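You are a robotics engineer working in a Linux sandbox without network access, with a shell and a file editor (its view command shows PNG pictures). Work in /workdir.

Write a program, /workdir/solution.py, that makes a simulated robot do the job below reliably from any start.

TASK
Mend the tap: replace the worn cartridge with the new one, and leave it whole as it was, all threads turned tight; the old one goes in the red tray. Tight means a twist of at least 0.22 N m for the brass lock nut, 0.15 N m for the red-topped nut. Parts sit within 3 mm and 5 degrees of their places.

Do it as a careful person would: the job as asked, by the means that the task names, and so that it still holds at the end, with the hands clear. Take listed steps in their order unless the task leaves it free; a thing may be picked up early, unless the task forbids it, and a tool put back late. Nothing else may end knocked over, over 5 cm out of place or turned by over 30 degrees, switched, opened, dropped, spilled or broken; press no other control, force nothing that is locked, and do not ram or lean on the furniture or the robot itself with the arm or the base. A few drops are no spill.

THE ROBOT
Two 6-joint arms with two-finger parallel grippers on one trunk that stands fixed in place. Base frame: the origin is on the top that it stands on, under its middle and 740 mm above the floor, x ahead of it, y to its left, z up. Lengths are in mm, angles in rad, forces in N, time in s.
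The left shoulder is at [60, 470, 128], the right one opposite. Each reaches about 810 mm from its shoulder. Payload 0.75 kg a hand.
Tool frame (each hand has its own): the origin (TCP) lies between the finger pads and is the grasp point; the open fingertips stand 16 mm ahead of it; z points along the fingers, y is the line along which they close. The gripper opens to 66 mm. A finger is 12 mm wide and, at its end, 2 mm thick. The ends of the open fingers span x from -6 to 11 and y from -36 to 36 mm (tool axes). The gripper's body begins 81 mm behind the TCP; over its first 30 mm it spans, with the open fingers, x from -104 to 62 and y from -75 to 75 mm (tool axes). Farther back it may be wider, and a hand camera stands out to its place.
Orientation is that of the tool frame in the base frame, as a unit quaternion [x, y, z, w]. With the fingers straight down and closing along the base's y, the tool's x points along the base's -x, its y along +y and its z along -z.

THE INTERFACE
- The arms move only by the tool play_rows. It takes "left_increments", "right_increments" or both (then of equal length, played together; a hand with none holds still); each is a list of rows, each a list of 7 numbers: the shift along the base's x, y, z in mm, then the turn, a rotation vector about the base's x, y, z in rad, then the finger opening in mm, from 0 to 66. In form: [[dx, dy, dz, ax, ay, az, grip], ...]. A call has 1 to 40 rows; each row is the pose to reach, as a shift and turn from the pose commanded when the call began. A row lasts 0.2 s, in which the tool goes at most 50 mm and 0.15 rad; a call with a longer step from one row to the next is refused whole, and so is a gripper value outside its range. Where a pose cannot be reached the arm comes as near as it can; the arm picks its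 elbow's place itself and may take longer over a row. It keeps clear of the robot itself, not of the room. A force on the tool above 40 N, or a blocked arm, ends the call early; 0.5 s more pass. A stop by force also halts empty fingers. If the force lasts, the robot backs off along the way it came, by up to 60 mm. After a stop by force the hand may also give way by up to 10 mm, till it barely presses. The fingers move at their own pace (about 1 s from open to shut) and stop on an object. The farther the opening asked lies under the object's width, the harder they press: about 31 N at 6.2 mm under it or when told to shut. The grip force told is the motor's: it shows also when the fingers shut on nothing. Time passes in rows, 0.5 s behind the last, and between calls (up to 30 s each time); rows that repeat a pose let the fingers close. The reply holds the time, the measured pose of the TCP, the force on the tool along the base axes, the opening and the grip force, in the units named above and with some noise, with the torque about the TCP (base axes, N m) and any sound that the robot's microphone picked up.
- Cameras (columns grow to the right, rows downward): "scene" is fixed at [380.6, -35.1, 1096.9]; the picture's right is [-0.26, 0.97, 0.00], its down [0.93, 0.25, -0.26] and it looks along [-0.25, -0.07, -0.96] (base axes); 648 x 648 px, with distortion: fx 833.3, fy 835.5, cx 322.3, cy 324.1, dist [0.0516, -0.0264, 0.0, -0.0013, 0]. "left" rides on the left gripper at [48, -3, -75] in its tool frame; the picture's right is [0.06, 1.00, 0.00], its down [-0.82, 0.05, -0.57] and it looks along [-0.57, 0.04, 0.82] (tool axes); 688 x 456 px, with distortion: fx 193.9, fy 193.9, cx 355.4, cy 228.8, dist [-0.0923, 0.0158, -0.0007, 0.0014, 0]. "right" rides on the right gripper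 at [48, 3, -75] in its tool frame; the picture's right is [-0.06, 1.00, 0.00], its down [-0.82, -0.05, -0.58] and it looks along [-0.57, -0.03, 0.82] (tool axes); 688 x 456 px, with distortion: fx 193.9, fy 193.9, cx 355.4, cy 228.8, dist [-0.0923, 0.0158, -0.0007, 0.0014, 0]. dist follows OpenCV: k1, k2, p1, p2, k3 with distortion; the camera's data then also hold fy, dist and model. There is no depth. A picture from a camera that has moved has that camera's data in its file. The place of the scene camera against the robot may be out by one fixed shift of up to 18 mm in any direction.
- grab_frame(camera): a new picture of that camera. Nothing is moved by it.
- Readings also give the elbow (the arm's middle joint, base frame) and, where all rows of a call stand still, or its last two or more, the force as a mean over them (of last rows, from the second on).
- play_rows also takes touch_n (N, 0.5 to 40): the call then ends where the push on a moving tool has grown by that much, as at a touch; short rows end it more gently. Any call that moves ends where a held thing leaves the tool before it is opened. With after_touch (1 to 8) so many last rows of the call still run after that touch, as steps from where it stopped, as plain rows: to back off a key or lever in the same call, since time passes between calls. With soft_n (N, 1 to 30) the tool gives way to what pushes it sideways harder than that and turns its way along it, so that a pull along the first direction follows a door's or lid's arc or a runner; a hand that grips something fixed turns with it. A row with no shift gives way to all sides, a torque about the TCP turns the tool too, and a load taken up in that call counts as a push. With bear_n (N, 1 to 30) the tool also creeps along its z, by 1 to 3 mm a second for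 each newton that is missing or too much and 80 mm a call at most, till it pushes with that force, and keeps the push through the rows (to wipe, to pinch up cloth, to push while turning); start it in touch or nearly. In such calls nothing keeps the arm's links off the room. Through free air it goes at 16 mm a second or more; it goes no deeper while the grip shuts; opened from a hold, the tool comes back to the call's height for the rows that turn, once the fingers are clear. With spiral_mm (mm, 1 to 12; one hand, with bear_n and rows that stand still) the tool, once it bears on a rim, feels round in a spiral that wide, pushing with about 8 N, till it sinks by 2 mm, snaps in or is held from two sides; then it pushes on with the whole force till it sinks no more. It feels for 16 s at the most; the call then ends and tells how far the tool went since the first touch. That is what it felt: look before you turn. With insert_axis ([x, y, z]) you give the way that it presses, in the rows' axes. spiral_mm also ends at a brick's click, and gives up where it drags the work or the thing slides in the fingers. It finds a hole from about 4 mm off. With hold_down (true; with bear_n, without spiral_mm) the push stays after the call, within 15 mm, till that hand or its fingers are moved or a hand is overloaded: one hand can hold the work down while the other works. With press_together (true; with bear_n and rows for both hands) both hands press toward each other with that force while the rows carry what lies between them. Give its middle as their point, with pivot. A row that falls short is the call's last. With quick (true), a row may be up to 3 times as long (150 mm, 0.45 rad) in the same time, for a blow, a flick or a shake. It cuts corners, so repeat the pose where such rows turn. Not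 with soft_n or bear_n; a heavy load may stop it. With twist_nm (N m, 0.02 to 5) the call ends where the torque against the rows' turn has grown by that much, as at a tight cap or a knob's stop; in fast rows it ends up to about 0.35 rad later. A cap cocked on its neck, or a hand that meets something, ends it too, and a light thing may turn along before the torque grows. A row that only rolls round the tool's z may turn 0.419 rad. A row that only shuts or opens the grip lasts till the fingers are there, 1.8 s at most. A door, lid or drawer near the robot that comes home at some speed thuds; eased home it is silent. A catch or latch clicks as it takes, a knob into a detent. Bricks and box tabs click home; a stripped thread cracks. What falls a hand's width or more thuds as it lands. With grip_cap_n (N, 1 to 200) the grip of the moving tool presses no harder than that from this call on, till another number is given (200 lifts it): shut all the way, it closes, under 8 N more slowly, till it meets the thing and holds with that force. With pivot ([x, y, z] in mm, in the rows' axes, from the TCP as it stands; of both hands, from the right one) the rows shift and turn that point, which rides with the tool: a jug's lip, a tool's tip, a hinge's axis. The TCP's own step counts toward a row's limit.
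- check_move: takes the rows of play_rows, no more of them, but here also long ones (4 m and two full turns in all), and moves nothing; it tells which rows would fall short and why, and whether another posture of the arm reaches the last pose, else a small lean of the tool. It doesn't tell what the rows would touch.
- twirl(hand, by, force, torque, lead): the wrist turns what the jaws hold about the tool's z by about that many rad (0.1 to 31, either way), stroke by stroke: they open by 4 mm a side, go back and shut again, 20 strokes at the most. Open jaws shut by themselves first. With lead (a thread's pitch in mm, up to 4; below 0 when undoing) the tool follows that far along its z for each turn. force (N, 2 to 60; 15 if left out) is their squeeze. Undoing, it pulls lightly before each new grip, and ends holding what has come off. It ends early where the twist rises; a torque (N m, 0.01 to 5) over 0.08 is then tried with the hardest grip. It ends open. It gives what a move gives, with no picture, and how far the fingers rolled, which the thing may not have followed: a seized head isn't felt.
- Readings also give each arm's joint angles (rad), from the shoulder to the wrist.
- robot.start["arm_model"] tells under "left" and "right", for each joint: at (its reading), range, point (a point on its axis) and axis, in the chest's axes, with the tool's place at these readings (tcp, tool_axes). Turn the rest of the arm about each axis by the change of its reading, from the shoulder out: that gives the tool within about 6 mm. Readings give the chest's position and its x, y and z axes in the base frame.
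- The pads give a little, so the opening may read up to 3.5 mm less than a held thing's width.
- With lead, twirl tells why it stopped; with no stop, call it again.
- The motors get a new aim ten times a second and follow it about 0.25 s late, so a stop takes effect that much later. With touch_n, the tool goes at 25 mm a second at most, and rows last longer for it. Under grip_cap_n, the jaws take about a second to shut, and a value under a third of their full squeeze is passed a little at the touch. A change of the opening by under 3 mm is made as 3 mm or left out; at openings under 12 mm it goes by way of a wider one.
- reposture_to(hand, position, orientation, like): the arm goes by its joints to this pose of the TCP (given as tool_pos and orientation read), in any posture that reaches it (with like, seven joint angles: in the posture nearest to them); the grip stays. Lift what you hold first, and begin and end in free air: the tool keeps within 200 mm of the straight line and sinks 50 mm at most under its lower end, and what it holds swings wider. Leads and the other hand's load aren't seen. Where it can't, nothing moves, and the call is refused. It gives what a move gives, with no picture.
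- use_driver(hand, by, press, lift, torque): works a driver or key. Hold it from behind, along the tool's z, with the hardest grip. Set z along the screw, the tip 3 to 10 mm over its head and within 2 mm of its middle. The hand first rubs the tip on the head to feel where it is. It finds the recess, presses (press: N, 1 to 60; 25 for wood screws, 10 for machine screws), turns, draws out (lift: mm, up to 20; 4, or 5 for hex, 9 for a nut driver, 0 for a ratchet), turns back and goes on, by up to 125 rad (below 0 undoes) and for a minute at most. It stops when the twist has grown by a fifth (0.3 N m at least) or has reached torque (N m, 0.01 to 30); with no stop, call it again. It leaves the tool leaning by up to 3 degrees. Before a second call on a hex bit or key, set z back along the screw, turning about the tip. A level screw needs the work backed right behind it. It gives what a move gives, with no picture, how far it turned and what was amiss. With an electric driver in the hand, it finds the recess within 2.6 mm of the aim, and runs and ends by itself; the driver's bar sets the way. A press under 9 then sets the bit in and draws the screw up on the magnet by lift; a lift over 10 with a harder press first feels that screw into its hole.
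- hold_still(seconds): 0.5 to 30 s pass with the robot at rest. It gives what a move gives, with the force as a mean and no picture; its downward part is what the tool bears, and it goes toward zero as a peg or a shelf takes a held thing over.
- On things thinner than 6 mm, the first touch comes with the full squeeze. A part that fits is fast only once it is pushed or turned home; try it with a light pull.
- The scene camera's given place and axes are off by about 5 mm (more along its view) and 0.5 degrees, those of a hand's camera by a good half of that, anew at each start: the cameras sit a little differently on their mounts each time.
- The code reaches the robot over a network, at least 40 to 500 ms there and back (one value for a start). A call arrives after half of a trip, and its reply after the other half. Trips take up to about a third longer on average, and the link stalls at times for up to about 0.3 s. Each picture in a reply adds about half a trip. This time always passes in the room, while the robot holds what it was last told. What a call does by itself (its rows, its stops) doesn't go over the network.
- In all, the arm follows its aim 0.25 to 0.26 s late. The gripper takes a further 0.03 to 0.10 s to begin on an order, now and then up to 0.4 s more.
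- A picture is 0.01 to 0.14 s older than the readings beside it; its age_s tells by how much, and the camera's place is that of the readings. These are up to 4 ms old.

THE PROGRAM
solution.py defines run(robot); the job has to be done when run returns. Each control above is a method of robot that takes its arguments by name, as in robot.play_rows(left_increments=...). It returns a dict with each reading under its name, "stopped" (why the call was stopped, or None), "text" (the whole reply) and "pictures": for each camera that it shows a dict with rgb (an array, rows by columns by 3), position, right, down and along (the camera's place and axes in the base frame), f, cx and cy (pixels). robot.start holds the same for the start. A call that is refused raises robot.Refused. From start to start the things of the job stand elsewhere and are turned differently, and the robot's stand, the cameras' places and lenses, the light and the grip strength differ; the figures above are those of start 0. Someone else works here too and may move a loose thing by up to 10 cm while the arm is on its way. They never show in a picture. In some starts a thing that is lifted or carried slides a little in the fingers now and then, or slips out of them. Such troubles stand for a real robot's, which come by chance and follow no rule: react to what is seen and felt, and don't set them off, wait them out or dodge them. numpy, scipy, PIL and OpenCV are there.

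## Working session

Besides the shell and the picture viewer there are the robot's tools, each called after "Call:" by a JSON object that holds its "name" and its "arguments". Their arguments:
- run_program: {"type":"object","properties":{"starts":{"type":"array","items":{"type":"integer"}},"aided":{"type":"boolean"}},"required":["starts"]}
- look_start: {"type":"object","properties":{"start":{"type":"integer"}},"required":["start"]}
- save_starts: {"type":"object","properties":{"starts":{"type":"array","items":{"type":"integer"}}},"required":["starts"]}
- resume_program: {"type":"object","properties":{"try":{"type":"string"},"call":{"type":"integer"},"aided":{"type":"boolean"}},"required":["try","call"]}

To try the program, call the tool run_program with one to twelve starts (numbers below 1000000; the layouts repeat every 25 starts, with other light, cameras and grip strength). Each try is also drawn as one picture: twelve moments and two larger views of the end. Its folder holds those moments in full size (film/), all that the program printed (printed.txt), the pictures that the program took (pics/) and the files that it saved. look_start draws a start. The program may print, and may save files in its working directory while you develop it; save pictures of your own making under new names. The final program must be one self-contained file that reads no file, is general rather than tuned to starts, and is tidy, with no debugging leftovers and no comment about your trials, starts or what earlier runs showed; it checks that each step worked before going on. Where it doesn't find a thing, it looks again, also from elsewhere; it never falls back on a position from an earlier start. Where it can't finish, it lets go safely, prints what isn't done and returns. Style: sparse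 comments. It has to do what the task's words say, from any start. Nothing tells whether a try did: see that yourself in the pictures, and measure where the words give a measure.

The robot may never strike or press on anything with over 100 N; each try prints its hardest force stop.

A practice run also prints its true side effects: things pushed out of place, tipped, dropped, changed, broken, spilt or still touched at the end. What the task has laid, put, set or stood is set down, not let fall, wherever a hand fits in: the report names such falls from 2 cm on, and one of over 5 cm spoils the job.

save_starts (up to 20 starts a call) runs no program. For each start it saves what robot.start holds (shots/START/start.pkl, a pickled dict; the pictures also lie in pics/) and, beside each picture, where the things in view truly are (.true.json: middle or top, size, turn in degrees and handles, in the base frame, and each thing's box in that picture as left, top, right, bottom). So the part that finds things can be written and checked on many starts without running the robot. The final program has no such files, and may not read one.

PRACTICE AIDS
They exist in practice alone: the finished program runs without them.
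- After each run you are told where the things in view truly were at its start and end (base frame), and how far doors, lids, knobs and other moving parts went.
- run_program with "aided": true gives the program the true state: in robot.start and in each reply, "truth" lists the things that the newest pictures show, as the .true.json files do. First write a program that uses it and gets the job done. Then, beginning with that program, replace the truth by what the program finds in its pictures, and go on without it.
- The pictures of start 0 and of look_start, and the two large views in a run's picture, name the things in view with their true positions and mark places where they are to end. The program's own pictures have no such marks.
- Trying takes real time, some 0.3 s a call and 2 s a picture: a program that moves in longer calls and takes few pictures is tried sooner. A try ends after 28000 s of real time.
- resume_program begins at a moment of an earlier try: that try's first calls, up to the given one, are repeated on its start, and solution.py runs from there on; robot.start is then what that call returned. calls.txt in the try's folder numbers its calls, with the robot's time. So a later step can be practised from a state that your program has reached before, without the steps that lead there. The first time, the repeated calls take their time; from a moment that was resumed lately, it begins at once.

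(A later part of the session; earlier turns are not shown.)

View /workdir/tmp/a.png

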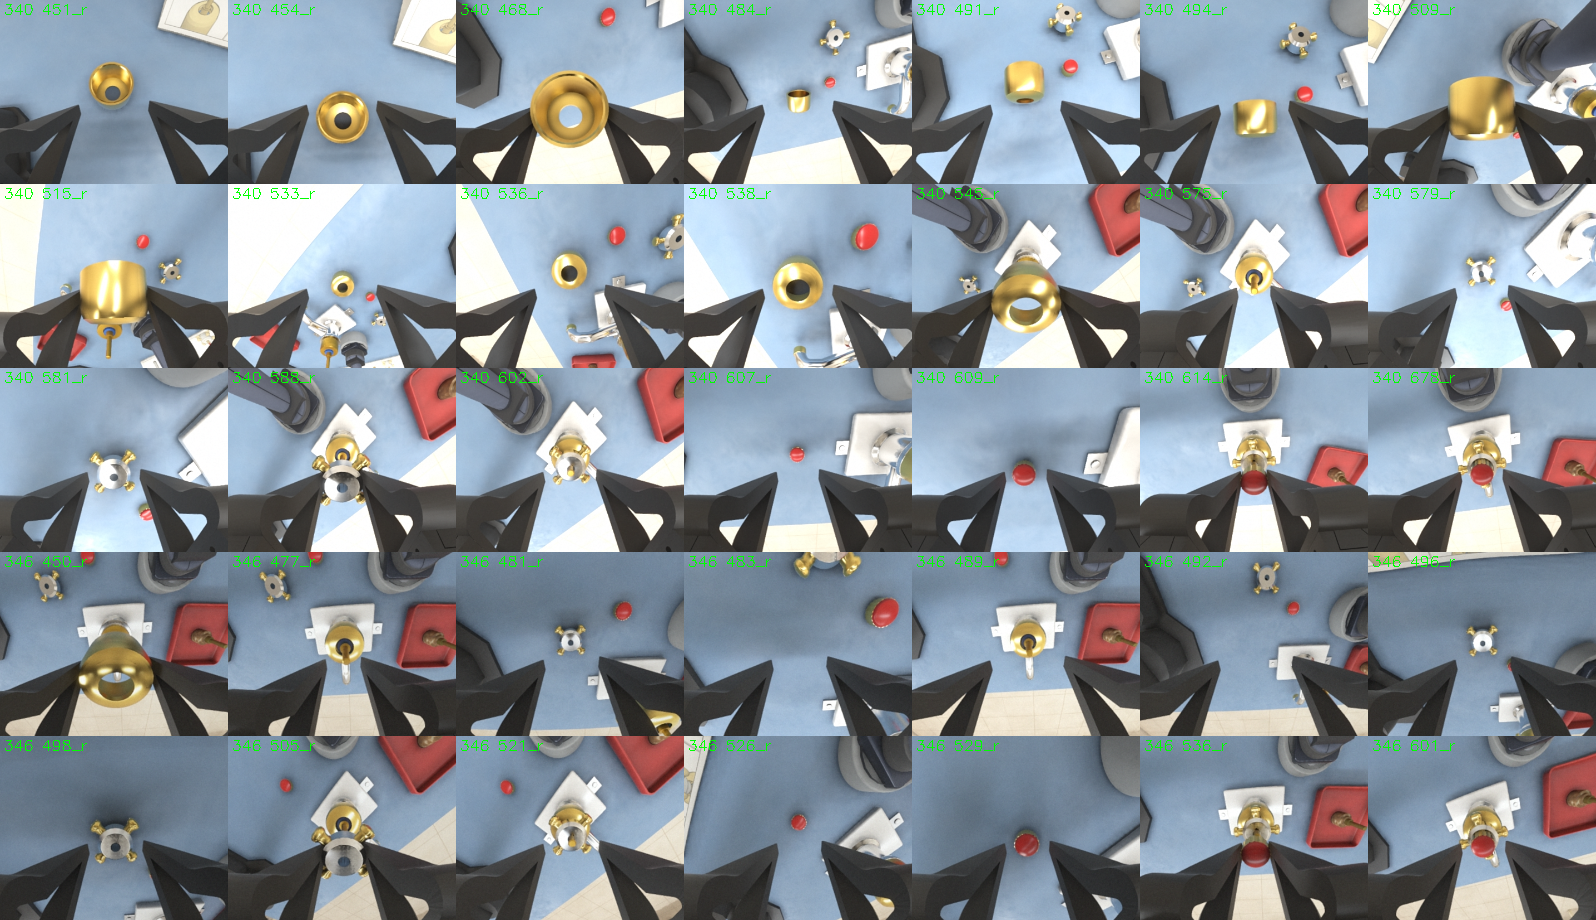

